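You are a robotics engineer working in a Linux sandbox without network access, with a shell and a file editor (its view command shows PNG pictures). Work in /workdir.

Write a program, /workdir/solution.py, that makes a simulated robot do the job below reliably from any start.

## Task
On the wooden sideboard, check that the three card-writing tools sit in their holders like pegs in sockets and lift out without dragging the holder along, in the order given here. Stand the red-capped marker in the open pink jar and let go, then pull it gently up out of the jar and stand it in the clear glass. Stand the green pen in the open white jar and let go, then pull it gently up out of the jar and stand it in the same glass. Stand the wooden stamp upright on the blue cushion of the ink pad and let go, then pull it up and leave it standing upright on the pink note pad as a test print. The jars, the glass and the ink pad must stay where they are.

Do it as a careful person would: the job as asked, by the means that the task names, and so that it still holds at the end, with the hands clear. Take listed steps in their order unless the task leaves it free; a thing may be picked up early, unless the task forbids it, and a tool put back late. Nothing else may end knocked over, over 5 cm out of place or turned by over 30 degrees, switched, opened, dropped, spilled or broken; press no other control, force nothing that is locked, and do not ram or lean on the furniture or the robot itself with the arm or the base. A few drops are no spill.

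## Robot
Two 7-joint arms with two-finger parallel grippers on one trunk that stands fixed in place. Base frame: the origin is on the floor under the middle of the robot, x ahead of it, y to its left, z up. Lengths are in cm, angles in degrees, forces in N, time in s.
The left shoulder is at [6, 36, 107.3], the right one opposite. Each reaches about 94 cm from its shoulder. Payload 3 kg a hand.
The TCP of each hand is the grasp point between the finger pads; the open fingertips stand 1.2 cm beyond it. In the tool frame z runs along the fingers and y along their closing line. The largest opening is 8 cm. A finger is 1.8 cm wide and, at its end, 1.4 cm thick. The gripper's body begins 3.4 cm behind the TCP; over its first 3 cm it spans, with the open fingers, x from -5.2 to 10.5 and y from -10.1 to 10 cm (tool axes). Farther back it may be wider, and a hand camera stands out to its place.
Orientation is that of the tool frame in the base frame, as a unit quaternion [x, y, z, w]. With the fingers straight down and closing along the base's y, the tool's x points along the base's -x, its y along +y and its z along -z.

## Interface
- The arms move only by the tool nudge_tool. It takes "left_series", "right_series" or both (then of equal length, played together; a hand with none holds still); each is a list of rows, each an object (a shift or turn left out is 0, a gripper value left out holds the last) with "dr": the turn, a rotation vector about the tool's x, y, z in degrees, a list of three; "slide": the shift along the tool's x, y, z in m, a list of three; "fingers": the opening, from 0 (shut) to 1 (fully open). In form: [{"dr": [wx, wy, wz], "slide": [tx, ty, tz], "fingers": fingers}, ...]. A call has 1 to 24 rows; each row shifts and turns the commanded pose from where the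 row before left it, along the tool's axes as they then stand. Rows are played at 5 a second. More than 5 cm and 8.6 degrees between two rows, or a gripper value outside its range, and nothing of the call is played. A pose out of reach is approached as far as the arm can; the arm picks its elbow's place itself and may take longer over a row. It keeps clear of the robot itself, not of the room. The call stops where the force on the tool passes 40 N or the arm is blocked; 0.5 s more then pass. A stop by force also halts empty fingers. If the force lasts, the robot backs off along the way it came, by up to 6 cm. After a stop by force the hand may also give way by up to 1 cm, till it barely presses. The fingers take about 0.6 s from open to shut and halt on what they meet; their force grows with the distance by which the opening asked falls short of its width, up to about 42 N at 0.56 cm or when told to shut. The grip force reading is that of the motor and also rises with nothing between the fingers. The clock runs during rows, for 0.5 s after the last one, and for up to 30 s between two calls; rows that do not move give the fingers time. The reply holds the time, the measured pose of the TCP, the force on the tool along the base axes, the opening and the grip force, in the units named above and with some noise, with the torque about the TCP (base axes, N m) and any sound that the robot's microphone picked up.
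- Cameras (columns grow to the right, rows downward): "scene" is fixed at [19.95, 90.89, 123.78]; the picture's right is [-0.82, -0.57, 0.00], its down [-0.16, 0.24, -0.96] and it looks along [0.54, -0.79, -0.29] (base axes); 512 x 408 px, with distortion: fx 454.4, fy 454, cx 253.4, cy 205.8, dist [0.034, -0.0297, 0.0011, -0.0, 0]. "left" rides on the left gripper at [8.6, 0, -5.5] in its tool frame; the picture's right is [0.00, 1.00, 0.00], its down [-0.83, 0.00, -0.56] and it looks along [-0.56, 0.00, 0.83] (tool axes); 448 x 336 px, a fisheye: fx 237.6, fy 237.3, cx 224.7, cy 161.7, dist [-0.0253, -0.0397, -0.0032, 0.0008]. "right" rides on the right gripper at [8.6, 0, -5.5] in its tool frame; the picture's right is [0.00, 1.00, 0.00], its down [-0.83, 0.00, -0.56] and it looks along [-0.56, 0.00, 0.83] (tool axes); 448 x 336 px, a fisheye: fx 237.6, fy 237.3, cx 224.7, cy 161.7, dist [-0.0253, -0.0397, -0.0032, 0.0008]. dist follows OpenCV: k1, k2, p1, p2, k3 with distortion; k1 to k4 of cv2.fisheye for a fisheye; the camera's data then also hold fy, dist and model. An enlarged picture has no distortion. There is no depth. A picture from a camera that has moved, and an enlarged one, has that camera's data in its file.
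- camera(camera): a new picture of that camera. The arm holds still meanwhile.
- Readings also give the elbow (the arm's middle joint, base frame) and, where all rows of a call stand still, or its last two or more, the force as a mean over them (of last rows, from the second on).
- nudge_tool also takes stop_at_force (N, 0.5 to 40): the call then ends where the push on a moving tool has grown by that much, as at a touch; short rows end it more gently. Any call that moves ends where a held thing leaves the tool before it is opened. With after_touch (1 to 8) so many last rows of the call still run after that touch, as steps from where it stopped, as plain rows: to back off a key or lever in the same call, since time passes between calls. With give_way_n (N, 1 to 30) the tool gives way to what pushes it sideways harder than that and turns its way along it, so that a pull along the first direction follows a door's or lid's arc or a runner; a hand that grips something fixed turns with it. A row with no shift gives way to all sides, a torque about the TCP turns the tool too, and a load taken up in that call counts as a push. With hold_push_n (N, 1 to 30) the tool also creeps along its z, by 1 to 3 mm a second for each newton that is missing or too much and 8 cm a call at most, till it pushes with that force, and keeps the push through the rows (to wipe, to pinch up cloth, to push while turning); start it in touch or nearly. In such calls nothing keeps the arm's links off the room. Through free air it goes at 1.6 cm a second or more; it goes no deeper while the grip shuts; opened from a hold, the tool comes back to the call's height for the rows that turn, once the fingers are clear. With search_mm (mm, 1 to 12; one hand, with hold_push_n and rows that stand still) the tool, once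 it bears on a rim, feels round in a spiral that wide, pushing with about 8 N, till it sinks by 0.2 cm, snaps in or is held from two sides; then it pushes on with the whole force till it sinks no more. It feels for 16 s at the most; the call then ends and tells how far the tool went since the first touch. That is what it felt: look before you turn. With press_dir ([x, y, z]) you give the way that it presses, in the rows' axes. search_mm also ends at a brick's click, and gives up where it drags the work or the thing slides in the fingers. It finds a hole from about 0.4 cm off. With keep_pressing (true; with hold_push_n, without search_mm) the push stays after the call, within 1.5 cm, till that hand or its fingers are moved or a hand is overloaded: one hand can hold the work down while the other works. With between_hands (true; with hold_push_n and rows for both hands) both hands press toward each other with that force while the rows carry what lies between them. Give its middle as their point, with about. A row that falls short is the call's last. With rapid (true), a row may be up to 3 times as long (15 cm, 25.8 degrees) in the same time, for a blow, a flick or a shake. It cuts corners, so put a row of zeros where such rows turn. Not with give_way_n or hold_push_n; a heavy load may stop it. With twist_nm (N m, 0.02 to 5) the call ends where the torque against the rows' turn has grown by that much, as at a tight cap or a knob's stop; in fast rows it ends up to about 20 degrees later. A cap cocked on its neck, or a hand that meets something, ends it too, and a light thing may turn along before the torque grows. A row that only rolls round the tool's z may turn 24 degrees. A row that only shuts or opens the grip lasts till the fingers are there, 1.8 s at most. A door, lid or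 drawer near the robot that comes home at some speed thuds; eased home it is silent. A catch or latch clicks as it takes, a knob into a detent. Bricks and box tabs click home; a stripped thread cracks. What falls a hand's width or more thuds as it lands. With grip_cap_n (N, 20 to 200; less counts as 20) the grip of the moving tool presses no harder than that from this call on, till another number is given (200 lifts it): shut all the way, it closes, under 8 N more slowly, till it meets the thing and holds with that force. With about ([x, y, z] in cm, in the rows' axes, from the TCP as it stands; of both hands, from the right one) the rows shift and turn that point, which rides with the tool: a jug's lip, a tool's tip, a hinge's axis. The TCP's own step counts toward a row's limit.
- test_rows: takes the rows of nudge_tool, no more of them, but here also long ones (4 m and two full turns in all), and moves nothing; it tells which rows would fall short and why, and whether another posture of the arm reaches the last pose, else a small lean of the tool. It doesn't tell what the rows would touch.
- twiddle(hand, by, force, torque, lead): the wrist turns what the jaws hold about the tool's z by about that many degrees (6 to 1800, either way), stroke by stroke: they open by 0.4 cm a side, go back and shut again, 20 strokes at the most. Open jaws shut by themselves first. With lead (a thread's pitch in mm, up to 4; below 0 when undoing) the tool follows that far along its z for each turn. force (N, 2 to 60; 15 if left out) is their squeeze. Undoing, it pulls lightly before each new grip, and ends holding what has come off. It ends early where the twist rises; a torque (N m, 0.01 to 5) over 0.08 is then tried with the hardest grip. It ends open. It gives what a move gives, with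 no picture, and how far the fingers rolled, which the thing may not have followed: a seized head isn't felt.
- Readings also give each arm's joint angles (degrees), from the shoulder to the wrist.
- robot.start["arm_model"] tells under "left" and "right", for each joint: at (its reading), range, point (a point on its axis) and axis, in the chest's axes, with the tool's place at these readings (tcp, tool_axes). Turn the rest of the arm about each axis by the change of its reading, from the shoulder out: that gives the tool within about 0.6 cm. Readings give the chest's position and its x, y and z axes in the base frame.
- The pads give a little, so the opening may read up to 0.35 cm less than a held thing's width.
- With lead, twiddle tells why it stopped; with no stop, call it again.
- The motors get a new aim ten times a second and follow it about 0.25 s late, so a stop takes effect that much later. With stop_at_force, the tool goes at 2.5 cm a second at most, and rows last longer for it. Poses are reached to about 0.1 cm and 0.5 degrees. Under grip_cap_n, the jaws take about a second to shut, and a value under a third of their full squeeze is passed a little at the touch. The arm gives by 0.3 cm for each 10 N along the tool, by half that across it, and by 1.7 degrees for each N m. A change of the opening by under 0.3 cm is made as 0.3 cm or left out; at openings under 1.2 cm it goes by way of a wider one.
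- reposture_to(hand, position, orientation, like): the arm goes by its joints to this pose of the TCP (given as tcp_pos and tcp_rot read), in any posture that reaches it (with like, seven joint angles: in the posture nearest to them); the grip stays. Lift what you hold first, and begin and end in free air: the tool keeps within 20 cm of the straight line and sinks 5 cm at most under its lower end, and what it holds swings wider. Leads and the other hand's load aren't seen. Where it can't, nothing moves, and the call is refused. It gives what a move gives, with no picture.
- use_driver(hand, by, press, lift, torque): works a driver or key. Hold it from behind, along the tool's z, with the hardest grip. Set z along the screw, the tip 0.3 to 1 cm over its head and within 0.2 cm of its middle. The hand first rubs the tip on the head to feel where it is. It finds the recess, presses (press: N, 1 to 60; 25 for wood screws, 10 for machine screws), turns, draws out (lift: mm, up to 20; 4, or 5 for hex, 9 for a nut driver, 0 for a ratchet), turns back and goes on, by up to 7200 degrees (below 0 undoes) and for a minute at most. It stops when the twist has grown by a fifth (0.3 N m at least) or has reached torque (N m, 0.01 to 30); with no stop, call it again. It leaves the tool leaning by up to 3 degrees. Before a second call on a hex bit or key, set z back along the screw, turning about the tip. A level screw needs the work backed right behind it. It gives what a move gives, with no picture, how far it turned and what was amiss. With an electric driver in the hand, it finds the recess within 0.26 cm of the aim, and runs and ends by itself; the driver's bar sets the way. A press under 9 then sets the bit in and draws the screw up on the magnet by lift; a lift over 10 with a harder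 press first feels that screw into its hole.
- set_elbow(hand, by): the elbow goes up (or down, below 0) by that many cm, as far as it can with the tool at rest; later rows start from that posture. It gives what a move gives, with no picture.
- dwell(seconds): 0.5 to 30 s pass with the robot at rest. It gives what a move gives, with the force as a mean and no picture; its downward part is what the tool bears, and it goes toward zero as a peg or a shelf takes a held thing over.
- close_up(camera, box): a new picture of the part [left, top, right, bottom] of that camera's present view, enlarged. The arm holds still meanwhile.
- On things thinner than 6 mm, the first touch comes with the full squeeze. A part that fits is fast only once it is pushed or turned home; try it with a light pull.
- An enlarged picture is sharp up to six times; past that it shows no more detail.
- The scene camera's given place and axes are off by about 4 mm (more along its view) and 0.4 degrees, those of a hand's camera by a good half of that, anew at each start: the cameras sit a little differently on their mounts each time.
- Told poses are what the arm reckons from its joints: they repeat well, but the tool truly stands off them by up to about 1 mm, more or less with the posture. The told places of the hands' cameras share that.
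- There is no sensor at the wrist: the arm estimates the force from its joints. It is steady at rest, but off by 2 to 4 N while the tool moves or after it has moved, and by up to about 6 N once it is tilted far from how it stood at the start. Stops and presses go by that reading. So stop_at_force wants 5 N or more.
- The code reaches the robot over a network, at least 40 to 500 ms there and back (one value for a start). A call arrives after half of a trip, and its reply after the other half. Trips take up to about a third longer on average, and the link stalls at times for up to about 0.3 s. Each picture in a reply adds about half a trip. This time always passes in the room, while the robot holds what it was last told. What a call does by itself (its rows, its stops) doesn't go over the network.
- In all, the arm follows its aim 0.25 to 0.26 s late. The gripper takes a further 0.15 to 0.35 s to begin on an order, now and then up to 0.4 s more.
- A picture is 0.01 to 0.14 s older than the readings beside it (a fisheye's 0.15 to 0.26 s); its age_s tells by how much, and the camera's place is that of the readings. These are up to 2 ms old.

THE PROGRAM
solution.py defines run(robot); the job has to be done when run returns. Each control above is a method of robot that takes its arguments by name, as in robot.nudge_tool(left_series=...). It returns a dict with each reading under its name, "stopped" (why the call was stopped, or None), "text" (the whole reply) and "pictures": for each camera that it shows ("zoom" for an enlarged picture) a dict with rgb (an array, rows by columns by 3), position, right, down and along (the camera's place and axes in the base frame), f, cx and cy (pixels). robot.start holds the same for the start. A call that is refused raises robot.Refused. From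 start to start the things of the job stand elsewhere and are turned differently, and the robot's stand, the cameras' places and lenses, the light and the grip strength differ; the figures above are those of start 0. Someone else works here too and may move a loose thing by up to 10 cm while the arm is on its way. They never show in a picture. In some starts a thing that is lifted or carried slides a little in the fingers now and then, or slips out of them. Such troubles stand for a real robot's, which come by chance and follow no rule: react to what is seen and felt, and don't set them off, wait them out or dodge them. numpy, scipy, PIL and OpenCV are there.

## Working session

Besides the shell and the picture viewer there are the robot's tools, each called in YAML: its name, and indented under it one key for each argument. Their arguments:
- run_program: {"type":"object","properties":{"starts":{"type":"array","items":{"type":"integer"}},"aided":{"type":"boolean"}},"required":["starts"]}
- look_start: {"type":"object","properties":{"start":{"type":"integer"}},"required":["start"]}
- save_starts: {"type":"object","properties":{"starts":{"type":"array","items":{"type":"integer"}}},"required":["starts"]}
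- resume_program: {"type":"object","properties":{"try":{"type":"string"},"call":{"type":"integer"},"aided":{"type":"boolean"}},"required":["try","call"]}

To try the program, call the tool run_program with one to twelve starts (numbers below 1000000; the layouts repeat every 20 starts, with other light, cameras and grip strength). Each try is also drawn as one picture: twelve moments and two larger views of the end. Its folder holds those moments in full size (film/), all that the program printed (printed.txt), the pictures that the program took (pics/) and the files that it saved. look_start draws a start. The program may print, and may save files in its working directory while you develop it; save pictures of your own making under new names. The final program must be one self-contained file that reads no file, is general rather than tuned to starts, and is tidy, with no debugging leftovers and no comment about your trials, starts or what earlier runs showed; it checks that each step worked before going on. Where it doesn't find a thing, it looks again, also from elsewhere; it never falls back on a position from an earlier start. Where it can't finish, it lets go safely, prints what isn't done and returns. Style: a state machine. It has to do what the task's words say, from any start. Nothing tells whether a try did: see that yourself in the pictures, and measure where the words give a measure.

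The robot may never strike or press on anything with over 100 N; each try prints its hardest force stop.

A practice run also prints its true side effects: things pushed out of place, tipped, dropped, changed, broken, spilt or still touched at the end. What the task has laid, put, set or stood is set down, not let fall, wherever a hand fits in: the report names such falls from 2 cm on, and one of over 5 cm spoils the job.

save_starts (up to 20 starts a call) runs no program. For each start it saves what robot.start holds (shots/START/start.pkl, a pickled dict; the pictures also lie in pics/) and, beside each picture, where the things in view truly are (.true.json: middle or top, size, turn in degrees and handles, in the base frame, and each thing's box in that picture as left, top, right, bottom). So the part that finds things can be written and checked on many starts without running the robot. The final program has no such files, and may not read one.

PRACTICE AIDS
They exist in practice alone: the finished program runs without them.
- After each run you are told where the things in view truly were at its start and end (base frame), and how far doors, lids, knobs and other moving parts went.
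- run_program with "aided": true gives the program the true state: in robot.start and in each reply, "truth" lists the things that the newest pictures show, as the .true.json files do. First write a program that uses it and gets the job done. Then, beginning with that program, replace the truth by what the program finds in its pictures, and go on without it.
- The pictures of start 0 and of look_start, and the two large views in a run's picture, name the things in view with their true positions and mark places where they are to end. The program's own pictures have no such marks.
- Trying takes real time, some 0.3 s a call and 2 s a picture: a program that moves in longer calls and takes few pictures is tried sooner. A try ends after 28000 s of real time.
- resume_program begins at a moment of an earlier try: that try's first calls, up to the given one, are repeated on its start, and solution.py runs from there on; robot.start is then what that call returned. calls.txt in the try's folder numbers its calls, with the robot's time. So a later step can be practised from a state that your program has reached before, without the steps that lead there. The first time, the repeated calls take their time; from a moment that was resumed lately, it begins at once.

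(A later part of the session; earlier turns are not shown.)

```bash
cd /workdir; cat src/9_job.py; cat src/7_rig.py
```

```text
# ----------------------------------------------------------------------------------- the job

STEPS = (("marker", "pink jar"), ("marker", "glass"), ("pen", "white jar"), ("pen", "glass"),
         ("stamp", "ink pad"), ("stamp", "note pad"))
HOMES = dict(STEPS)      # where each tool ends
PATIENCE = 30            # how often one step may be begun or planned anew
TOUCH = 5.0              # N: the push that tells that a tool has come down,
GENTLE = 7.0             # and the most that the hand may meet on its way in or out


class State(enum.Enum):
    """Each state is handled by the method of Job with its name, which returns the next state."""
    SURVEY = "survey"
    CHOOSE = "choose"
    APPROACH = "approach"
    GRASP = "grasp"
    LIFT = "lift"
    INSPECT = "inspect"
    CARRY = "carry"
    SET_DOWN = "set_down"
    LET_GO = "let_go"
    CHECK = "check"
    RECOVER = "recover"
    REVIEW = "review"
    ABANDON = "abandon"
    FINISH = "finish"
    DONE = "done"


class Job:
    def __init__(self, robot):
        self.rig = Rig(robot)
        self.lookout = Lookout(self.rig)
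        self.world = self.lookout.world
        self.done, self.given_up = set(), set()
        self.effort = collections.Counter()
        self.step = STEPS[0]
        self.reviewed = False
        self.pick = self.place = self.seats = None
        self.source = None       # the holder that the tool is taken from
        self.failed_picks = []
        self.sequel = State.CHOOSE      # where to go on once an empty hand has recovered

    def run(self):
        state = State.SURVEY
        while state is not State.DONE:
            try:
                state = getattr(self, state.value)()
            except Setback as setback:
                print(f"{state.value}: {setback}")
                state = self.after(state, setback)

    def after(self, state, setback):
        self.effort[self.step] += 3
        self.sequel = State.CHECK if state is State.LET_GO else State.CHOOSE
        if isinstance(setback, Missing):
            self.given_up |= {tool for tool, holder in STEPS if setback.name in (tool, holder)}
        if self.effort[self.step] <= 2 * PATIENCE and state is not State.FINISH:
            return State.RECOVER
        return {State.ABANDON: State.FINISH, State.FINISH: State.DONE}.get(state, State.ABANDON)

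    def open_steps(self):
        return [step for step in STEPS if step not in self.done]

    def seats_in(self, tool, holder):
        return cup_seats(self.world, self.rig.arms, tool, holder) if holder in CUPS else pad_seats(self.world, holder)

    def make_sure(self, holder):
        """Finds the holder, and the tools that were put away in it, unless their poses are sure."""
        put_away = [tool for tool in STICKS if HOMES[tool] == holder and (tool, holder) in self.done]
        for name in [holder] + put_away:
            if name not in self.lookout.proof and name not in self.given_up:
                self.lookout.find(name)

    def survey(self):
        self.lookout.survey()
        return State.CHOOSE

    def choose(self):
        """Takes the next open step, looks at its holder and its tool, and plans the pick."""
        rig, world = self.rig, self.world
        if self.effort[self.step] > PATIENCE:
            self.given_up.add(self.step[0])
        steps = [step for step in self.open_steps() if step[0] not in self.given_up]
        if not steps:
            return State.FINISH if self.reviewed else State.REVIEW
        if self.step != steps[0]:
            self.step, self.failed_picks = steps[0], []
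            self.lookout.proof.pop(self.step[1], None)
        self.effort[self.step] += 1
        tool, holder = self.step
        self.make_sure(holder)
        if tool not in self.lookout.proof:
            self.lookout.find(tool)

        def extra_cost(pick):
            failures = sum(apart(pick.track[0], failed)[1] < 20 for failed in self.failed_picks)
            return 0.5 * (pick.grip.arm is not rig.active) + 1.5 * failures

        self.pick = best_pick(rig.arms, world, tool, self.seats_in(tool, holder), extra_cost)
        if self.pick is None:
            seats = spare_seats(world, rig.arms, tool, world.poses[holder])
            self.pick = best_pick(rig.arms, world, tool, seats, extra_cost)
        if self.pick is None:
            raise Setback(f"there is no way to take the {tool}")
        return State.APPROACH

    def approach(self):
        """Brings the open hand before the tool and takes a last look."""
        rig, world, pick = self.rig, self.world, self.pick
        arm, tool = pick.grip.arm, pick.grip.name
        rig.take_turn(arm, world)
        rig.set_fingers(arm, pick.opening)
        planned = world.poses[tool]
        rig.travel(arm, world, [pick.joints[1]])
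        view = self.lookout.picture(arm.name)
        self.lookout.follow(view, set(world.poses) - {tool})
        if not self.lookout.confirm(tool, view):
            print(f"The {tool} isn't where it was.")
            return State.CHOOSE
        correction = world.poses[tool] @ inverse(planned)
        pick.track = correction @ pick.track
        pick.track[0] = shifted(pick.track[0], Z * world.sunk(pick.track[0], pick.opening))
        if world.hand_gap(pick.track[[0, 2]], pick.opening, [tool]).min() < TIGHTEST / 2:
            return State.CHOOSE
        return State.GRASP

    def grasp(self):
        rig, pick = self.rig, self.pick
        arm, tool = pick.grip.arm, pick.grip.name
        self.failed_picks.append(pick.track[0])
        rig.reach(arm, pick.track[1:3], 1.0, GENTLE)
        if rig.glide(arm, pick.track[:1], 0.3, GENTLE):
            if apart(rig.tool(arm), pick.track[0])[0] > 0.4:
                raise Setback(f"the hand met something on its way to the {tool}")
            rig.glide(arm, [shifted(rig.tool(arm), SKIM * Z)])
        rig.set_fingers(arm, pick.grip.handle.width - BITE, 6)
        if abs(rig.opening(arm) - pick.grip.handle.width) > 0.45:
            raise Setback(f"the fingers closed to {rig.opening(arm):.1f} cm, which isn't the {tool}")
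        rig.load, self.source = pick.grip, self.world.inside[tool]
        self.lookout.forget(tool)
        return State.LIFT

    def lift(self):
        """Pulls the tool gently up into free air."""
        self.rig.reach(self.rig.load.arm, self.pick.track[3:], 0.5, GENTLE)
        self.failed_picks.pop()
        return State.INSPECT

    def inspect(self):
        """Sees that the tool has come along, and that its holder has not."""
        world, tool, source = self.world, self.step[0], self.source
        before = world.poses.get(source)
        views = self.lookout.watch(MODELS)
        if before is not None:
            if not self.lookout.in_place(source, views):
                self.lookout.find(source)
            shift = apart(world.poses[source], before)[0]
            verdict = "stayed in its place" if shift < 1.5 else f"stands {shift:.0f} cm from where it was"
            print(f"The {tool} lifted out, and the {source} {verdict}.")
        return State.CARRY

    def carry(self):
        """Brings the tool over its holder, and again if the holder has moved or the tool has slid."""
        rig, world, load = self.rig, self.world, self.rig.load
        tool, holder = self.step
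        self.effort[self.step] += 1
        if self.effort[self.step] > 2 * PATIENCE:
            return State.ABANDON
        self.place = None
        if self.effort[self.step] <= PATIENCE and tool not in self.given_up:
            self.make_sure(holder)
            self.seats = self.seats_in(tool, holder)
            self.place = best_place(world, load, self.seats)
        if self.place is None:
            self.seats = spare_seats(world, rig.arms, tool, world.poses.get(holder, rig.tool(load.arm)))
            self.place = best_place(world, load, self.seats)
        if self.place is None:
            raise Setback(f"there is no place for the {tool}")
        rig.travel(load.arm, world, [self.place.joints])
        hand, before = load.hand, dict(world.poses)
        self.lookout.watch(MODELS)
        if apart(inverse(load.hand), inverse(hand))[0] > 1.0:
            return State.CARRY
        if self.seats.holder:
            if holder not in self.lookout.proof:
                return State.CARRY
            shift = origin(world.poses[holder]) - origin(before[holder])
            self.place.seat, self.place.hover = shifted(self.place.seat, shift), shifted(self.place.hover, shift)
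        return State.SET_DOWN

    def set_down(self):
        """Lowers the tool till it bears on the floor of its holder."""
        rig, load, place = self.rig, self.rig.load, self.place
        tool, holder = self.step[0], self.seats.holder
        seat, hover = place.seat @ load.hand, place.hover @ load.hand
        down = unit(origin(seat) - origin(hover))
        rig.reach(load.arm, [hover], 1.0, GENTLE)
        touched = rig.glide(load.arm, [shifted(seat, -0.8 * down)], 0.5, GENTLE)
        touched = touched or rig.glide(load.arm, [shifted(seat, 1.6 * down)], 0.1, TOUCH)
        short = (origin(seat) - origin(rig.tool(load.arm))) @ down
        self.lookout.watch([holder], in_free_air=False)
        if not touched or short > 1.5 or (holder and holder not in self.lookout.proof):
            rig.reach(load.arm, [hover], 0.5, GENTLE)
            raise Setback(f"the {tool} didn't come to rest where it should")
        rig.glide(load.arm, [shifted(rig.tool(load.arm), -0.1 * down)])
        return State.LET_GO

    def let_go(self):
        rig, load = self.rig, self.rig.load
        hand = rig.tool(load.arm)
        rig.set_fingers(load.arm, load.handle.opening(), 8)
        rig.load = None
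        self.lookout.note(load.name, Sighting(load.pose(hand), self.seats.holder))
        rig.reach(load.arm, [backed_off(load.arm, hand, distance) for distance in (3, STAND_OFF)], 0.6, GENTLE)
        return State.CHECK

    def check(self):
        """The step is done if the tool is seen to stand in its holder by itself."""
        tool, holder = self.step
        self.lookout.find(tool)
        if self.world.inside[tool] == holder:
            self.done.add(self.step)
            print(f"The {tool} stands {'in' if holder in CUPS else 'on'} the {holder}.")
        return State.CHOOSE

    def recover(self):
        """Gets the hand into free air after a setback, and has things looked at anew."""
        rig, load, arm = self.rig, self.rig.load, self.rig.active
        for name in self.step:
            self.lookout.proof.pop(name, None)
        if arm is None:
            return State.SURVEY
        hand = rig.tool(arm)
        if load and rig.holds(load):
            lowest = (carry_balls(hand, load.balls())[:, 2] - self.world.board.height).min()
            rig.glide(arm, [eased(arm, shifted(hand, Z * max(12 - lowest, 0.5)), 12 - lowest)], 0.5, 2 * GENTLE)
            self.lookout.watch(MODELS)
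            return State.CARRY
        if load:
            rig.load = None
            under = origin(load.pose(hand)) * [1, 1, 0] + Z * self.world.board.height
            self.lookout.note(load.name, Sighting(pose(under) @ MODELS[load.name].restings[0]))
        if self.pick and rig.opening(arm) < self.pick.grip.handle.opening(0.5):
            rig.set_fingers(arm, min(self.pick.opening, self.pick.grip.handle.opening(1.0)))
        if self.world.hand_gap(hand, rig.opening(arm)) < 3:
            rig.glide(arm, [backed_off(arm, hand, STAND_OFF)], 0.6, 2 * GENTLE)
        return self.sequel

    def review(self):
        """Looks once more that the tools put away earlier are still in their places."""
        self.reviewed = True
        for tool in STICKS:
            if (tool, HOMES[tool]) in self.done:
                self.lookout.find(tool)
                if self.world.inside[tool] != HOMES[tool]:
                    self.done.remove((tool, HOMES[tool]))
        return State.CHOOSE

    def abandon(self):
        """Lowers what a hand still holds onto the nearest free part of the top, and lets it go."""
        rig, world, load = self.rig, self.world, self.rig.load
        if load:
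            hand = rig.tool(load.arm)
            spots = world.board.spots(2.0)
            ways = spots - origin(load.pose(hand))
            way = ways[np.argmin(norm(ways) + 10 * np.maximum(10 - free_room(world, spots), 0))]
            rig.glide(load.arm, [shifted(hand, way * [1, 1, 0])], 1.0, GENTLE)
            rig.glide(load.arm, [shifted(rig.tool(load.arm), way * Z)], 0.3, TOUCH)
            rig.set_fingers(load.arm, load.handle.opening(), 8)
            rig.load = None
            rig.glide(load.arm, [backed_off(load.arm, rig.tool(load.arm), STAND_OFF)], 0.6, GENTLE)
        return State.FINISH

    def finish(self):
        for tool, holder in self.open_steps():
            print(f"Not done: the {tool} into or onto the {holder}.")
        for arm in self.rig.arms:
            self.rig.park(arm, self.world)
        return State.DONE


def run(robot):
    Job(robot).run()
# --------------------------------------------------------------------------------- the robot


class Setback(Exception):
    """A move didn't go as planned."""


class Refusal(Setback):
    """The robot wouldn't make a move."""


class Missing(Setback):
    """A thing is nowhere to be seen."""

    def __init__(self, name):
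        super().__init__(f"the {name} is nowhere to be seen")
        self.name = name


class Rig:
    """Moves the arms and takes pictures, and keeps the latest readings."""

    def __init__(self, robot):
        self.robot = robot
        self.readings = dict(robot.start)
        self.arms = [Arm(name, robot.start) for name in ("left", "right")]
        self.active = None
        self.load = None         # the Grip on the tool that is in a hand
        self.camera_errors = dict.fromkeys(robot.start["pictures"], np.zeros(3))
        for arm in self.arms:
            view = self.view(robot.start["pictures"], arm.name)
            self.camera_errors[arm.name] = mount_error(view, self.tool(arm), self.opening(arm))

    def call(self, control, **arguments):
        try:
            reply = getattr(self.robot, control)(**arguments)
        except self.robot.Refused as refusal:
            raise Refusal(f"{control} was refused: {refusal}") from refusal
        self.readings.update(reply)
        return reply

    def tool(self, arm):
        turned = Rotation.from_quat(self.readings[f"{arm.name}_tcp_rot"]).as_matrix()
        return pose(self.readings[f"{arm.name}_tcp_pos"], turned)

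    def joints(self, arm):
        return np.array(self.readings[f"{arm.name}_joint angles"], float)

    def opening(self, arm):
        return self.readings[f"{arm.name}_grip_width"]

    def other(self, arm):
        return self.arms[arm is self.arms[0]]

    def balls(self, arm):
        return np.vstack([arm.balls(self.joints(arm)), carry_balls(self.tool(arm), hand_balls(self.opening(arm)))])

    def rival(self, arm):
        """Balls that roughly fill out the other arm."""
        other = self.other(arm)
        return np.vstack([other.balls(self.joints(other)), carry_balls(self.tool(other), HAND_ROUGHLY)])

    def view(self, pictures, camera):
        mounts = {arm.name: self.tool(arm) for arm in self.arms}
        correction = mounts.get(camera, pose())[:3, :3] @ self.camera_errors[camera]
        return View(pictures[camera], np.vstack([self.balls(arm) for arm in self.arms]), correction)

    def photo(self, camera):
        return self.view(self.call("camera", camera=camera)["pictures"], camera)

    def glide(self, arm, goals, pace=1.5, guard=None):
        """Moves the hand along straight lines, by pace in each row. Returns why it stopped short, or None."""
        poses = [self.tool(arm)]
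        for goal in goals:
            distance, angle = apart(poses[-1], goal)
            count = int(np.ceil(max(distance / pace, angle / min(6, 4 * pace), 0.5)))
            poses += list(blend(poses[-1], goal, np.arange(1, count + 1) / count))
        steps = inverse(np.array(poses[:-1])) @ np.array(poses[1:])
        rows = [{"slide": (origin(step) / 100).tolist(), "dr": rotation_vector(step[:3, :3]).tolist()}
                for step in steps]
        for first in range(0, len(rows), 24):
            options = {f"{arm.name}_series": rows[first:first + 24], **({"stop_at_force": guard} if guard else {})}
            stopped = self.call("nudge_tool", **options)["stopped"]
            if stopped:
                return stopped
        return None

    def reach(self, arm, goals, pace=1.5, guard=None):
        """As glide, but the hand has to arrive."""
        stopped = self.glide(arm, goals, pace, guard)
        if not stopped and apart(self.tool(arm), goals[-1])[0] > 0.2:
            stopped = self.glide(arm, goals[-1:], pace, guard)
        distance, angle = apart(self.tool(arm), goals[-1])
        if stopped or distance > 0.5 or angle > 2.5:
            raise Setback(f"the {arm.name} hand ended {distance:.1f} cm and {angle:.0f} degrees short ({stopped})")

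    def swing(self, arm, postures):
        """Moves the arm by its joints through the postures; where that is refused, by rows along the same way."""
        for goal in postures:
            start = self.joints(arm)
            count = int(np.ceil((np.abs(goal - start) / [50, 40, 50, 50, 60, 60, 110]).max()))
            for joints in np.linspace(start, goal, count + 1)[1:]:
                way = arm.chain(np.linspace(self.joints(arm), joints, 5)[1:])[0]
                turned = Rotation.from_matrix(way[-1, :3, :3]).as_quat()
                try:
                    stopped = self.call("reposture_to", hand=arm.name, position=origin(way[-1]).tolist(),
                                        orientation=turned.tolist(), like=joints.tolist())["stopped"]
                except Refusal:
                    stopped = self.glide(arm, way, 2.0)
                if stopped:
                    raise Setback(f"the {arm.name} arm was stopped on its way ({stopped})")

    def load_balls(self, arm):
        return self.load.balls() if self.load and self.load.arm is arm else None

    def travel(self, arm, world, postures):
        """Takes the arm to the first of the postures that it has a free way to."""
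        for posture in postures:
            way = route(arm, world, self.joints(arm), posture, self.opening(arm), self.load_balls(arm), self.rival(arm))
            if way:
                return self.swing(arm, way)
        raise Setback(f"the {arm.name} arm has no free way")

    def park(self, arm, world):
        posture = rest_posture(arm, world.board, np.array(self.robot.start["pictures"]["scene"]["position"]))
        if np.abs(posture - self.joints(arm)).max() > 10:
            self.travel(arm, world, [posture])

    def take_turn(self, arm, world):
        """Makes room for this arm to work."""
        if self.active is not arm:
            self.park(self.other(arm), world)
            self.active = arm

    def set_fingers(self, arm, opening, rows=4):
        self.call("nudge_tool", **{f"{arm.name}_series": [{"fingers": min(1.0, opening / 8)}] * rows})

    def holds(self, grip):
        """Whether something keeps the fingers from closing as far as they were told for this grip."""
        return self.opening(grip.arm) > grip.handle.width - BITE + 0.2
```

```bash
cd /workdir; cat src/5_planning.py
```

```text
# ---------------------------------------------------------------------------------- planning

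STICKS = ("marker", "pen")
TOOLS = STICKS + ("stamp",)
JARS = ("pink jar", "white jar")
CUPS = JARS + ("glass",)
PADS = ("ink pad", "note pad")
TIGHTEST = 0.35      # the least room that a plan may leave
ARM_MARGIN = 1.5     # more room for the arm's links, since it picks its elbow's place itself
SKIM = 0.12          # the fingertips' height over the top when they take something flat
STAND_OFF = 8.0      # from where the open hand comes in, and how far it backs off
OVER_RIM = 2.5       # how high a foot is held over a holder before it goes in
PLAY = 1.6           # between a tool and each open finger
BITE = 0.85          # how much narrower than a tool the fingers are told to close
GRIP_ANGLES = (-90, -75, -60, -45, -30, 0, 12, 25, 45, 52, 60, 70, 80, 90)
ROLLS = np.arange(0, 360, 15)


@dataclass
class Handle:
    """A part by which a tool can be pinched. The fingers close across the z of one of its frames."""
    width: float
    frames: np.ndarray
    costs: tuple
    depth: float = -PAD      # how far past it the TCP reaches

    def opening(self, play=PLAY):
        return min(8.0, self.width + 2 * play)


SHAFT = pose(np.outer((4.5, 3.3, 5.3, 2.0, 0.5), Z)), (0, 0.6, 0.5, 1.25, 2)
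HANDLES = {
    "marker": [Handle(1.8, *SHAFT)],
    "pen": [Handle(1.0, *SHAFT)],
    "stamp": [Handle(2.84, pose([Z * 6.0]), (0,), depth=0.3), Handle(1.6, pose([Z * 3.55]), (2,)),
              Handle(1.95, pose([[-2.2, 0, 1.05], [2.2, 0, 1.05]]) @ turn(X, 90), (3, 3))],
}


@dataclass
class World:
    """Where everything is believed to be."""
    board: Sideboard
    poses: dict = field(default_factory=dict)
    inside: dict = field(default_factory=dict)      # the holder that each tool stands in or on
    clutter: tuple = ()                             # spots of the top that aren't known to be bare

    def without(self, name):
        return World(self.board, {n: p for n, p in self.poses.items() if n != name}, clutter=self.clutter)

    def guests(self, holder):
        return [name for name, where in self.inside.items() if holder and where == holder]

    def level(self, points):
        """The height of the top, or of the pad on it, under each point."""
        heights = np.zeros(points.shape[:-1])
        for name in set(PADS) & set(self.poses):
            local = carry(inverse(self.poses[name]), points)
            for centre, half in MODELS[name].boxes:
                over = (np.abs(local - centre) < half)[..., :2].all(-1)
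                heights[over] = min(2 * half[2], MODELS[name].floor)
        return self.board.height + heights

    def gap(self, balls, skip=(), top=True):
        """The least distance of each set of balls from the wall, the sideboard and the things."""
        centres, radii = balls[..., :3], balls[..., 3]
        x, _, z = np.moveaxis(self.board.local(centres), -1, 0)
        gaps = self.board.WALL - x - radii
        if top:
            gaps = np.minimum(gaps, z - radii)
        for name, where in self.poses.items():
            if name not in skip:
                near = norm(centres - origin(where)) - radii < 18
                distance = MODELS[name].distance(carry(inverse(where), centres[near])) - radii[near]
                gaps[near] = np.minimum(gaps[near], distance)
        return gaps.min(-1)

    def hand_gap(self, tools, opening, skip=()):
        """As gap, for the hand. Its fingers may come down to the top."""
        balls = carry_balls(tools, hand_balls(opening))
        fingers = balls.shape[-2] - len(PALM)
        return np.minimum(self.gap(balls[..., :fingers, :], skip, top=False), self.gap(balls[..., fingers:, :], skip))

    def sunk(self, tools, opening):
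        """How far the poses have to rise for the fingertips to clear the top."""
        lowest = carry(tools, FINGERTIPS * [1, opening / 2 + 1.4, 1])[..., 2].min(-1)
        return np.maximum(self.board.height + SKIM - lowest, 0)


def eased(arm, tools, height):
    """The poses moved away from a shoulder that they are too near to, as they rise by this height."""
    outward = (origin(tools) - arm.shoulder) * [1, 1, 0]
    return shifted(tools, unit(outward) * ramp(-norm(outward), -44, -30)[..., None] * max(height - 2.5, 0))


def backed_off(arm, tools, distance):
    return eased(arm, shifted(tools, distance * unit(0.7 * Z - axis_of(tools))), distance)


def rate(arm, world, tracks, gaps, opening):
    """The cost of each track of tool poses, and the joint angles along it. Its first pose is the crucial one."""
    costs, joints = np.full(len(tracks), np.inf), np.zeros(tracks.shape[:2] + (7,))
    wrists = origin(tracks) - 21 * axis_of(tracks)
    live = np.flatnonzero((gaps > TIGHTEST) & (norm(wrists - arm.shoulder).max(1) < 81))
    for k in range(tracks.shape[1]):
        if len(live):
            gaps[live] = np.minimum(gaps[live], world.hand_gap(tracks[live, k], opening))
            live = live[gaps[live] > TIGHTEST]
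    for k in range(tracks.shape[1]):
        if len(live):
            goals = tracks[live, k]
            joints[live, k], met = arm.follow(goals, joints[live, 0], 8) if k else arm.solve(goals)
            gaps[live] = np.minimum(gaps[live], world.gap(arm.balls(joints[live, k])) - ARM_MARGIN)
            live = live[met & (gaps[live] > TIGHTEST)]
    sweep = np.abs(joints[live] - joints[live, :1]).max((1, 2))
    costs[live] = (3 * ramp(-gaps[live], -2.5, 0) ** 2 + 2 * ramp(-arm.slack(joints[live]).min(1), -25, 0) ** 2
                   + 2 * ramp(sweep, 25, 70))
    return costs, joints


def foot_of(name, where):
    """The lower end of a tool's axis."""
    model = MODELS[name]
    return origin(where) + model.bottom * axis_of(where) * np.where(axis_of(where)[..., 2:] < 0, -1, 1)


def standing(name, foot, toward):
    """The pose of a stick with this foot whose axis runs through the other point."""
    direction = unit(toward - foot)
    return aimed(foot - MODELS[name].bottom * direction, direction)


def ways_out(world, name, where, holder):
    """The rigid motions that take a tool from where it is into free air.

    A stick in a cup is first swung about its foot to the middle of the mouth, so that it comes out freely.
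    """
    if holder not in CUPS:
        return pose(np.outer([1.5, 5, 9], Z))
    mouth = origin(world.poses[holder]) + Z * MODELS[holder].top
    foot = foot_of(name, where)
    old, new = unit(origin(where) - foot), unit(mouth - foot)
    swing = pose(foot + 0.3 * Z, rotation(np.degrees(np.cross(old, new)))) @ pose(-foot)
    return pose(np.array([0 * Z, (mouth - foot) * 0.6, mouth - foot + OVER_RIM * Z])) @ swing


@dataclass
class Grip:
    """How a tool is held."""
    arm: Arm
    name: str
    handle: Handle
    flipped: bool           # a stick is to stand on its z end
    hand: np.ndarray        # the hand in the frame of the tool as that is to stand

    def balls(self):
        """The tool's balls in the hand's frame."""
        return carry_balls(inverse(self.hand), MODELS[self.name].balls())

    def pose(self, hand):
        """The tool's pose with the hand at this one."""
        return hand @ inverse(self.hand) @ turn(Y, 180 * self.flipped)


@dataclass
class Pick:
    grip: Grip
    cost: float
    opening: float
    track: np.ndarray       # the hand at the grip, at the stand-off, nearly there, and on its way out
    joints: np.ndarray


def picks(arm, world, name, handle, aside=0.0, askew=0.0, play=PLAY):
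    """The ways for this arm to take the tool by the handle.

    Where a lying stick is hemmed in, the hand may come down aside of it or askew: the fingers draw it in line.
    """
    where, holder = world.poses[name], world.inside.get(name)
    slope = axis_of(where)[2]
    lying = abs(slope) < 0.1
    flips = [False] if name not in STICKS else [False, True] if abs(slope) < 0.4 else [slope < 0]
    places = np.arange(len(handle.frames))[:None if lying else 2]
    if name in STICKS:
        flip, place, angle, roll = grid(flips, places, GRIP_ANGLES, ROLLS[::6] if lying else ROLLS)
    else:
        flip, place, angle, roll = grid(flips, places, GRIP_ANGLES if play == PLAY else ROLLS - 180, ROLLS)
    upright = where @ turn(Y, 180 * flip)
    pinch = origin(upright @ handle.frames[place])
    upright = pose(pinch + aside * np.cross(Z, axis_of(where))) @ turn(Z, askew) @ pose(-pinch) @ upright
    opening = handle.opening(abs(aside) + play)
    tools = upright @ handle.frames[place] @ turn(Z, roll) @ turn(Y, 180 - angle) @ pose(handle.depth * Z)
    rise = world.sunk(tools, opening)
    tools = shifted(tools, np.outer(rise, Z))
    hands = inverse(upright) @ tools
    way_out = [way @ tools if holder in CUPS else eased(arm, way @ tools, way[2, 3])
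               for way in ways_out(world, name, where, holder)]
    tracks = np.stack([tools, backed_off(arm, tools, STAND_OFF), backed_off(arm, tools, 2.5)] + way_out, 1)
    others = world.without(name)
    gaps = MODELS[name].gap(carry_balls(hands, PALM)) + 1
    gaps[(rise > 0.95) | (MODELS[name].gap(carry_balls(hands, hand_balls(handle.opening(0.6)))) < 0.4)] = 0
    if aside or askew:
        gaps = np.minimum(gaps, 3 * others.gap(carry_balls(upright, MODELS[name].balls()), top=False))
        gaps[world.board.inset(origin(upright)) < 2] = 0
    costs, joints = rate(arm, others, tracks, gaps, opening)
    costs += np.take(handle.costs, place) + 1.5 * ramp(np.abs(tools[:, 2, 1]), 0.1, 0.8)
    costs += 0.3 * np.abs(angle) / 90 + 0.8 * ramp(np.abs(angle), 60, 90) + 0.3 * rise
    costs += 1.5 * ramp(-angle, 0, 30)      # the hand's camera would see the tool end-on
    if name == "stamp" and slope > 0.9:     # hanging straight from the fingers, it would land on its foot
        costs += 2.0 * ramp(np.abs(angle), 0, 50)
    costs += 0.8 * (flip != (name == "pen")) + 0.6 * abs(aside) + abs(askew) / 14 + (PLAY - play)
    order = [i for i in np.argsort(-costs) if np.isfinite(costs[i])]
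    if name in STICKS:      # a round thing needs only the best roll of each grip
        order = {(flip[i], place[i], angle[i]): i for i in order}.values()
    return [Pick(Grip(arm, name, handle, bool(flip[i]), hands[i]), costs[i], opening, tracks[i], joints[i])
            for i in order]


@dataclass
class Seats:
    """Poses in which a tool could be let go, the poses to come down from, and their costs."""
    holder: str
    poses: np.ndarray
    hovers: np.ndarray
    costs: np.ndarray


def cup_seats(world, arms, name, holder):
    """Seats for a stick in a cup: leaning a little, clear of a stick that is there already."""
    cup, base = MODELS[holder], origin(world.poses[holder])
    floor_room, mouth_room = cup.bore - MODELS[name].radius, cup.mouth - MODELS[name].radius
    guests = [guest for guest in world.guests(holder) if guest != name]
    bearings = np.arange(0, 360, 30)
    if guests:
        low, high = grid(bearings, bearings)
        feet, mouths = 0.72 * floor_room * compass(low), 0.55 * mouth_room * compass(high)
    else:
        feet, mouths = -0.55 * floor_room * compass(bearings), 0.2 * mouth_room * compass(bearings)
    feet, mouths = base + feet + Z * cup.floor, base + mouths + Z * cup.top
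    poses = standing(name, feet, mouths)
    hovers = shifted(poses, mouths + OVER_RIM * Z - feet)
    if guests:
        path = np.stack([shifted(poses, f * (origin(hovers) - origin(poses))) for f in (0, 0.3, 0.6)], 1)
        only = World(world.board, {n: world.poses[n] for n in guests})
        costs = -3 * only.gap(carry_balls(path, MODELS[name].balls()), top=False).min(1)
        best = np.argsort(costs)[:12]
        poses, hovers, costs = poses[best], hovers[best], costs[best] - costs.min()
    else:
        rests = standing(name, base - floor_room * compass(bearings) + Z * cup.floor,
                         base + mouth_room * compass(bearings) + Z * cup.top)
        tops = origin(rests) + 5 * axis_of(rests)
        reach = np.min([norm(tops - arm.shoulder) for arm in arms], 0)
        room = world.gap(np.hstack([tops - 4 * Z, np.zeros((len(tops), 1))])[:, None], (name, holder), top=False)
        costs = 2 * ramp(-room, -10, -2) + (holder != "glass") * 5 * ramp(reach, 82, 96)
    rolls = turn(Z, ROLLS)
    return Seats(holder, (poses[:, None] @ rolls).reshape(-1, 4, 4), (hovers[:, None] @ rolls).reshape(-1, 4, 4),
                 np.repeat(costs, len(ROLLS)))


def pad_seats(world, holder):
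    """Seats for the stamp on a pad, with its whole foot on the cushion or the paper."""
    half_turns = np.arange(0, 360, 180 if holder == "ink pad" else 90)
    along, yaw, half = grid((-0.8, 0, 0.8) if holder == "ink pad" else (0,), (-14, -7, 0, 7, 14), half_turns)
    poses = world.poses[holder] @ pose(np.outer(along, X) + Z * MODELS[holder].floor) @ turn(Z, yaw + half)
    return Seats(holder, poses, shifted(poses, 3.5 * Z), (yaw / 11) ** 2 + np.abs(along))


def free_room(world, spots):
    """How far these spots on the top are from all things and from its edges."""
    room = np.minimum(world.gap(np.hstack([spots, 0 * spots[:, :1]])[:, None], top=False), world.board.inset(spots) + 1)
    return np.minimum(room, norm(spots[:, None] - np.reshape(world.clutter, (-1, 3))).min(1, initial=np.inf) + 3)


def spare_seats(world, arms, name, target):
    """Seats on the bare top from which a tool can be taken anew, in a better way, to a holder at the target pose."""
    spots = world.board.spots(4.0)
    shoulder = min((arm.shoulder for arm in arms), key=lambda s: norm(s - origin(target)))
    room = free_room(world.without(name), spots)
    costs = 4 * ramp(-room, -13, -5) + 3 * ramp(world.board.local(spots)[:, 0], -24, -8)
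    costs += (np.abs(norm(spots - shoulder) - 64) + norm(spots - origin(target))) / 15
    best = np.array([i for i in np.argsort(costs) if room[i] > 5][:12], int)
    restings = MODELS[name].restings
    if name not in STICKS:
        upright = turn(Z, bearing_of(target[:3, 0]) - bearing_of(origin(target) - shoulder))
        restings = [upright] + [lying @ turn(Z, roll) for lying in restings[1:] for roll in (0, 180)]
    index, swing, manner = grid(best, np.arange(0, 360, 20), np.arange(len(restings)))
    poses = pose(spots[index]) @ turn(Z, bearing_of(spots[index] - shoulder) + swing) @ np.array(restings)[manner]
    askance = np.abs(np.sin(np.radians(swing)))
    costs = costs[index] + np.where(manner > 0, 9 + np.cos(np.radians(swing)), 0) + 2 * askance
    return Seats(None, poses, shifted(poses, 7 * Z), costs + RANDOM.random(len(costs)))      # a new try ends elsewhere


@dataclass
class Place:
    cost: float
    seat: np.ndarray        # the thing when it is let go
    hover: np.ndarray       # the thing before it comes down
    joints: np.ndarray      # the arm at that time


def best_place(world, grip, seats):
    """The best way to bring a tool, held with this grip, into one of the seats; None if there is none."""
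    arm, name, hand, opening = grip.arm, grip.name, grip.hand, grip.handle.opening()
    poses, hovers, costs = seats.poses, seats.hovers, seats.costs
    if seats.holder is None and name in STICKS:      # roll it so that the fingers close level
        roll = turn(Z, -np.degrees(np.arctan2(-hand[0, 1], hand[1, 1])) + np.array([0, 180]))[:, None]
        poses, hovers, costs = (poses @ roll).reshape(-1, 4, 4), (hovers @ roll).reshape(-1, 4, 4), np.tile(costs, 2)
    if not len(poses):
        return None
    rise = world.sunk(poses @ hand, opening)
    poses = shifted(poses, np.outer(rise, Z))
    things = np.stack([poses, hovers, shifted(poses, (origin(hovers) - origin(poses)) / 2)], 1)
    tools = things @ hand
    tracks = np.concatenate([tools, np.stack([backed_off(arm, tools[:, 0], d) for d in (3, STAND_OFF)], 1)], 1)
    others = world.without(name)
    skip = [seats.holder] + world.guests(seats.holder)
    gaps = others.gap(carry_balls(things, MODELS[name].balls()), skip, top=False).min(1)
    rated, joints = rate(arm, others, tracks, np.where(rise < (0.8 if seats.holder else 1.5), gaps, 0), opening)
    lean = unit(axis_of(poses) * [1, 1, 0])
    onto_palm = ramp(-(lean * axis_of(tools[:, 0])).sum(1), 0, 0.7) * (seats.holder in CUPS)
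    costs = costs + rated + rise + 0.5 * onto_palm
    best = costs.argmin()
    return Place(costs[best], poses[best], hovers[best], joints[best, 1]) if np.isfinite(costs[best]) else None


def best_pick(arms, world, name, seats, extra_cost):
    """The pick that is cheapest together with the placing that it allows; None if there is none."""
    best, least, placings = None, np.inf, {}
    handles, slope = HANDLES[name], axis_of(world.poses[name])[2]
    if name not in STICKS:
        cramped = itertools.product(handles if slope < 0.9 else handles[:1], (0,), (0,), (1.1, 0.6))
    elif abs(slope) < 0.1:
        cramped = itertools.product(handles, (-2, -1, 0, 1, 2), (-24, -12, 0, 12, 24), (0.9,))
    else:
        cramped = ()
    for manners in ([(handles[0],)], list(cramped)):
        if least < 4.5:
            break
        options = [pick for arm in arms for manner in manners for pick in picks(arm, world, name, *manner)]
        for pick in sorted(options, key=lambda pick: pick.cost + extra_cost(pick))[:250]:
            cost = pick.cost + extra_cost(pick)
            if cost + seats.costs.min(initial=np.inf) + 0.15 >= least:
                break
            key = pick.grip.arm.name, (pick.grip.hand.round(1) + 0.0).tobytes()
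            if key not in placings:
                placings[key] = best_place(world, pick.grip, seats)
            if placings[key] and cost + placings[key].cost < least:
                best, least = pick, cost + placings[key].cost
    return best


def body_balls(arm, joints, opening, load):
    hand = hand_balls(opening) if load is None else np.vstack([hand_balls(opening), load])
    return np.concatenate([arm.balls(joints), carry_balls(arm.chain(joints)[0], hand)], -2)


def room_for(arm, world, joints, opening, load, rival):
    """The room that the postures leave to the world and to the balls of the other arm."""
    balls = body_balls(arm, joints, opening, load)
    coarse = np.concatenate([balls[..., :12:2, :], carry_balls(arm.chain(joints)[0], HAND_ROUGHLY)], -2)
    between = norm(coarse[..., :, None, :3] - rival[:, :3]) - coarse[..., 3:] - rival[:, 3]
    return np.minimum(world.gap(balls), between.min((-1, -2)))


def route(arm, world, start, end, opening, load, rival):
    """Postures from start to end, with free straight ways between them; None if there are none."""
    fractions = np.linspace(0, 1, 26)[:, None]
    bump = np.minimum(1, 5 * np.minimum(fractions, 1 - fractions))
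    ends = room_for(arm, world, np.array([start, end]), opening, load, rival)
    wanted = np.minimum(np.minimum(ends[0] + 12 * fractions[:, 0], ends[1] + 12 * (1 - fractions[:, 0])), 4)
    for count, scatter in ((1, 0), (60, 7), (200, 16)):
        detours = RANDOM.normal(0, scatter, (count, 1, 7)) * [1, 1, 0.7, 1.3, 1, 1.3, 1]
        detours[..., 1] -= scatter * 1.3
        paths = np.clip(start + fractions * (end - start) + bump * detours, arm.low + 1, arm.high - 1)
        room = room_for(arm, world, paths, opening, load, rival)
        costs = 3 * np.maximum(wanted - room, 0).max(1) + norm(detours[:, 0]) / 40
        if load is not None:
            tools = origin(arm.chain(paths)[0])
            inset = world.board.inset(tools)
            costs += 0.15 * np.maximum(np.minimum(inset[0, [0, -1]].min(), 6) - inset, 0).max(1)
        costs[room.min(1) < min(ends.min() - 0.3, 1.0)] = np.inf
        best = costs.argmin()
        if costs[best] < (0.6, 2.0, np.inf)[(scatter > 0) + (scatter > 10)]:
            return list(paths[best, [5, 20]]) * (scatter > 0) + [end]
    return None


def viewpoints(arm, world, target, skip, joints, load, rival, slant, nearest, shun):
    """Postures from which the arm's camera looks at the target point, best first.

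    slant and nearest are the preferred angle from the vertical and distance; shun holds places from whose
    directions not to look.
    """
    sideways = (0,) if load is None else (-24, 24)
    bearing, zenith, farther, pitch, yaw = grid(np.arange(0, 360, 20), (15, 30, 45, 58), (0, 7), (0, 18), sideways)
    sight = turn(Z, bearing) @ turn(Y, 180 - zenith)
    eyes = target - (nearest + farther[:, None]) * axis_of(sight)
    tools = pose(eyes) @ sight @ turn(Y, -pitch) @ turn(X, yaw) @ inverse(CAMERA)
    line = eyes[:, None] + np.linspace(0.3, 1, 12)[:, None] * (target - eyes)[:, None]
    hidden = world.gap(np.concatenate([line, np.zeros(line.shape[:2] + (1,))], -1), skip, top=False)
    postures, met = arm.solve(tools)
    room = room_for(arm, world, postures, 8.0, load, rival)
    costs = (np.abs(zenith - slant) / 20 + farther / 14 + pitch / 60 + 2 * ramp(-hidden, -3, 0)
             + norm(postures - joints) / 150 + ramp(-arm.slack(postures), -20, 0) + ramp(-room, -6, -2))
    for eye in shun:
        costs += 5 * ramp(unit(eyes - target) @ unit(eye - target), np.cos(np.radians(60)), np.cos(np.radians(15)))
    return [postures[i] for i in np.argsort(costs) if met[i] and room[i] > 2][:5]


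def rest_posture(arm, board, eye):
    """A posture that is out of the other arm's way and out of the view of the camera at this place."""
    side, outward = np.sign(arm.shoulder[1]), np.array([65, 80, 52, 95])
    postures = np.tile([0.0, -35, 0, 135, 0, 80, 0], (len(outward), 1))
    postures[:, 0] = side * (max(side * board.bearing, -20) + outward) * np.sign(arm.axes[0, 2])
    sight = np.linspace(eye, board.spots(10).mean(0) + 30 * board.frame[:3, 1], 20)
    balls = body_balls(arm, postures, 8.0, None)
    room = (norm(balls[:, :, None, :3] - sight) - balls[..., 3:]).min((1, 2))
    return postures[np.minimum(room, 14).argmax()]
```

View /workdir/runs/017_start80/film.png

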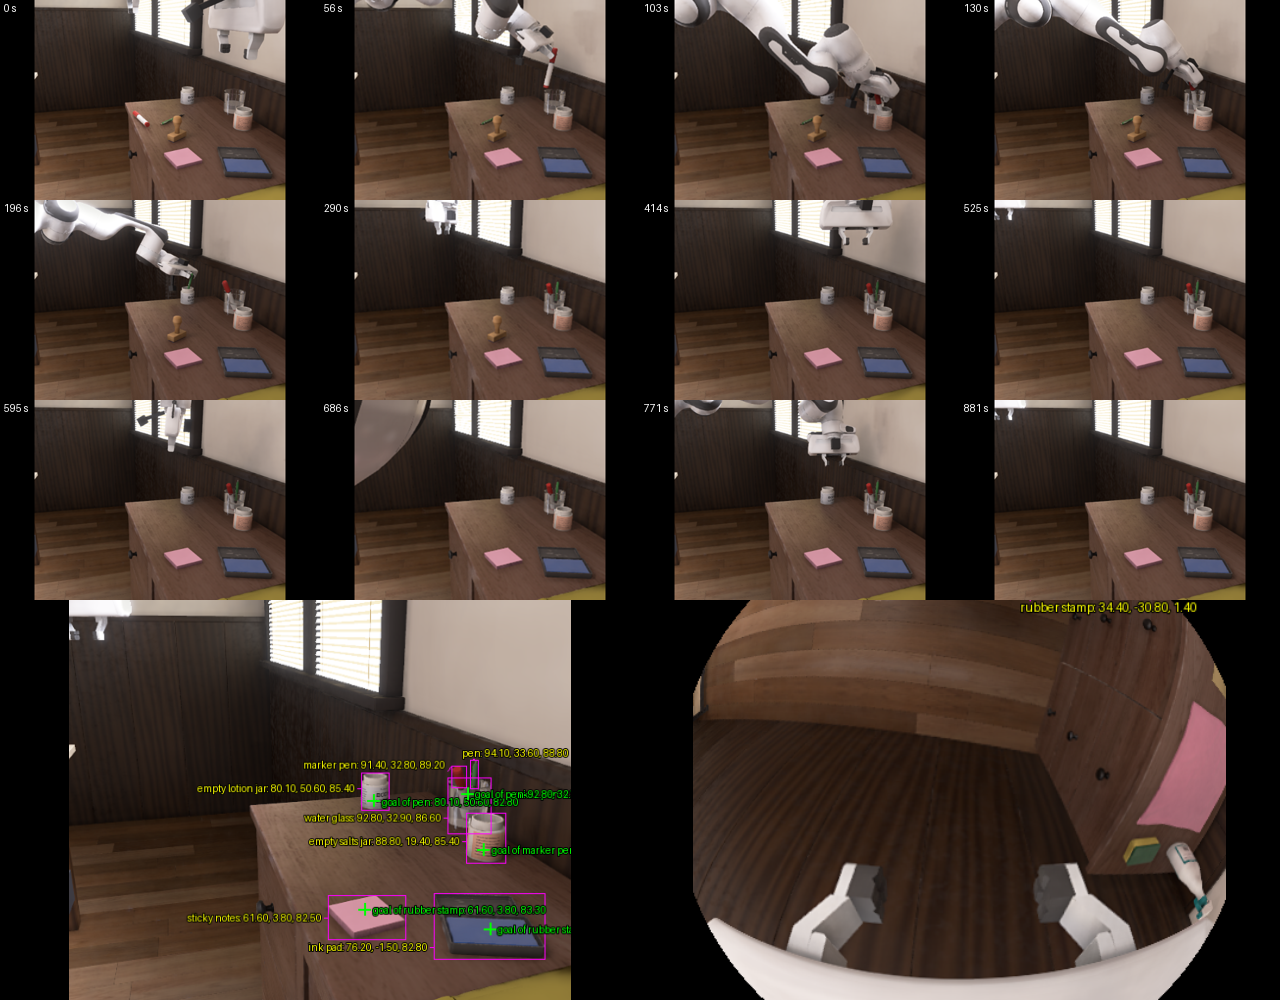

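```bash
cd /workdir; export OMP_NUM_THREADS=1; python3 dev/d4.py 017_start80 170 180 'rubber stamp'; cat dev/d4.py; cat dev/q6.py; python3 dev/q6.py | tail -50
```

```text
170 camera 0 None None None w None None None  [('rubber stamp', [64.5, 16.7, 85.8], 0)]
171 nudge_tool 7 7.0 354.4 [64.32, 16.71, 90.33] w 6.08 0.1 [0.6, 0.6, 1.4]  [('rubber stamp', [64.5, 16.7, 85.8], 0)]
172 nudge_tool 9 7.0 356.8 [64.33, 16.67, 87.67] w 6.08 0.1 [1.0, 0.8, 1.0]  [('rubber stamp', [64.5, 16.7, 85.8], 0)]
173 nudge_tool 6 None 359.1 [64.33, 16.67, 87.67] w 2.77 33.1 [0.9, 0.8, 1.0]  [('rubber stamp', [64.4, 16.8, 85.9], 1)]
174 nudge_tool 19 7.0 363.6 [64.41, 16.6, 96.67] w 2.77 32.6 [0.5, 0.3, -0.7]  [('rubber stamp', [64.5, 16.7, 94.9], 1)]
175 camera 0 None None None w None None None  [('rubber stamp', [64.5, 16.7, 94.9], 1)]
176 camera 0 None None None w None None None  [('rubber stamp', [64.5, 16.7, 94.9], 1)]
177 reposture_to 0 None 366.4 [60.9, 21.35, 105.57] w 2.93 0.0 [0.9, -0.3, 0.8]  [('rubber stamp', [60.9, 21.4, 102.6], 3)]
178 reposture_to 0 None 367.1 [60.85, 21.43, 105.68] w 2.03 0.1 [1.0, 0.7, 0.6] stopped (right hand): the held thing left the tool; the comm [('rubber stamp', [44.4, 21.8, 63.7], 72)]
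179 nudge_tool 4 None 369.0 [60.86, 21.41, 105.65] w 4.85 0.1 [0.6, 0.8, 0.5]  [('rubber stamp', [34.4, -30.8, 1.4], 89)]
180 reposture_to 0 None 371.2 [75.26, -5.51, 97.16] w 4.85 0.0 [1.4, 1.2, -1.6]  [('rubber stamp', [34.4, -30.8, 1.4], 89)]
from rec import *
run,a,b=sys.argv[1],int(sys.argv[2]),int(sys.argv[3]); rec=load_rec(run)
for k in range(a,b+1):
    n,args,r,_=rec[k]; h='left' if 'left_series' in args or args.get('hand')=='left' else 'right'
    T=[(t['name'],t.get('centre'),t.get('tilt')) for t in r.get('truth') or [] if t['name']==sys.argv[4]]
    print(k,n,len(args.get(h+'_series',[])),args.get('stop_at_force'),r.get('clock'),r.get(h+'_tcp_pos'),'w',r.get(h+'_grip_width'),r.get(h+'_gripper_force'),r.get(h+'_wrist_force'),(r.get('stopped') or '')[:60],T)
from lib import *
import os
N={v:k for k,v in truth.NAMES.items()}
for d in sorted(glob.glob('/workdir/runs/0*/rec.pkl')):
    try: r=pickle.load(open(d,'rb'))
    except Exception as e: continue
    for k,x in enumerate(r):
        s=x[2].get('stopped') or ''
        if 'left the tool' in s and len(x)>3 and x[3] and x[3]['load']:
            h,n,hand,fl=x[3]['load']; t=tool_of(x[2],h); P=t@inverse(hand)
            c=origin(P) if n!='stamp' else carry(P,np.array([[0,0,3.85]]))[0]
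            tr=[(t_['centre'],t_.get('tilt')) for y in r[k:k+5] for t_ in y[2].get('truth') or [] if t_['name']==N[n]]
            prev=[y for y in r[:k] if h+'_grip_width' in y[2]][-1][2]
            print(d.split('/')[3],k,x[0][:5],n,'held at',c.round(0),'z',axis_of(t).round(1),'w',prev[h+'_grip_width'],prev[h+'_gripper_force'],'->',x[2][h+'_grip_width'],'| first',tr and (np.array(tr[0][0])-c).round(0),tr and tr[0][1],'last',tr and (np.array(tr[-1][0])-c).round(0),tr and tr[-1][1])
008_start1 312 repos stamp held at [84. -2. 96.] z [ 0.4  0.2 -0.9] w 2.72 41.1 -> 0.0 | first [-19.   4. -12.] 96 last [-21.   5. -12.] 95
009_start10 179 nudge stamp held at [62. 49. 92.] z [-0.3 -0.3 -0.9] w 2.78 16.5 -> 2.19 | first [-1. -0. -5.] 0 last [-1. -0. -5.] 0
009_start12 148 nudge stamp held at [65.  5. 89.] z [-0.2 -0.4 -0.9] w 2.77 22.7 -> 2.18 | first [ 1.  5. -5.] 89 last [ 1.  5. -5.] 89
009_start13 147 nudge stamp held at [ 52. -69.  90.] z [-0. -0. -1.] w 2.76 29.9 -> 1.98 | first [ 1.  0. -4.] 0 last [ 0.  0. -4.] 0
009_start5 174 repos stamp held at [ 70.   1. 100.] z [-0.1 -0.3 -1. ] w 2.8 19.2 -> 2.24 | first [  3.   8. -16.] 96 last [  3.   8. -16.] 89
013_start12 81 nudge pen held at [59. 45. 85.] z [-0.2  0.4 -0.9] w 1.09 37.4 -> 0.0 | first [ 0. -0. -2.] 18 last [ 0. -0. -2.] 18
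013_start24 183 repos stamp held at [68. -5. 94.] z [ 0.5  0.2 -0.8] w 2.77 31.3 -> 2.02 | first [ -3.   6. -10.] 97 last [ -4.   6. -11.] 99
015_start65 47 nudge marker held at [93.  9. 93.] z [ 0.8 -0.1 -0.6] w 1.82 19.1 -> 0.96 | first [ 0. -0. -4.] 89 last [ 0. -0. -4.] 90
016_start75 22 repos marker held at [ 65.  31. 102.] z [ 0.2 -0.3 -0.9] w 1.9 31.3 -> 1.01 | first [  4.   0. -19.] 90 last [  4.   0. -19.] 90
016_start76 52 nudge marker held at [77. 36. 94.] z [ 0.2  0.1 -1. ] w 1.66 17.7 -> 0.9 | first [-0. -0. -5.] 89 last [-0.  0. -5.] 90
016_start76 188 nudge stamp held at [59.  7. 92.] z [ 0.3 -0.3 -0.9] w 2.77 24.0 -> 2.02 | first [-15.   4. -25.] 48 last [ -6.  18. -90.] 89
016_start80 150 repos stamp held at [68. 16. 98.] z [-0.  -0.4 -0.9] w 2.79 32.9 -> 1.99 | first [ -1. -10. -14.] 110 last [ -1. -10. -14.] 110
017_start73 30 nudge marker held at [ 56. -32.  86.] z [-0.1 -0.1 -1. ] w 1.92 19.6 -> 1.0 | first [-0.  0. -3.] 36 last [-0.  0. -3.] 36
017_start73 75 nudge marker held at [ 72. -42.  95.] z [ 0.2  0.  -1. ] w 1.63 20.7 -> 0.3 | first [-0.  0. -5.] 90 last [-0.  0. -5.] 90
017_start80 154 nudge stamp held at [64. 16. 93.] z [-0.  0. -1.] w 2.77 32.6 -> 1.79 | first [ 0.  0. -7.] 2 last [ 0.  0. -8.] 0
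017_start80 178 repos stamp held at [ 61.  22. 104.] z [ 0.1  0.1 -1. ] w 2.93 0.0 -> 2.03 | first [-17.   0. -40.] 72 last [ -27.  -52. -102.] 89
```

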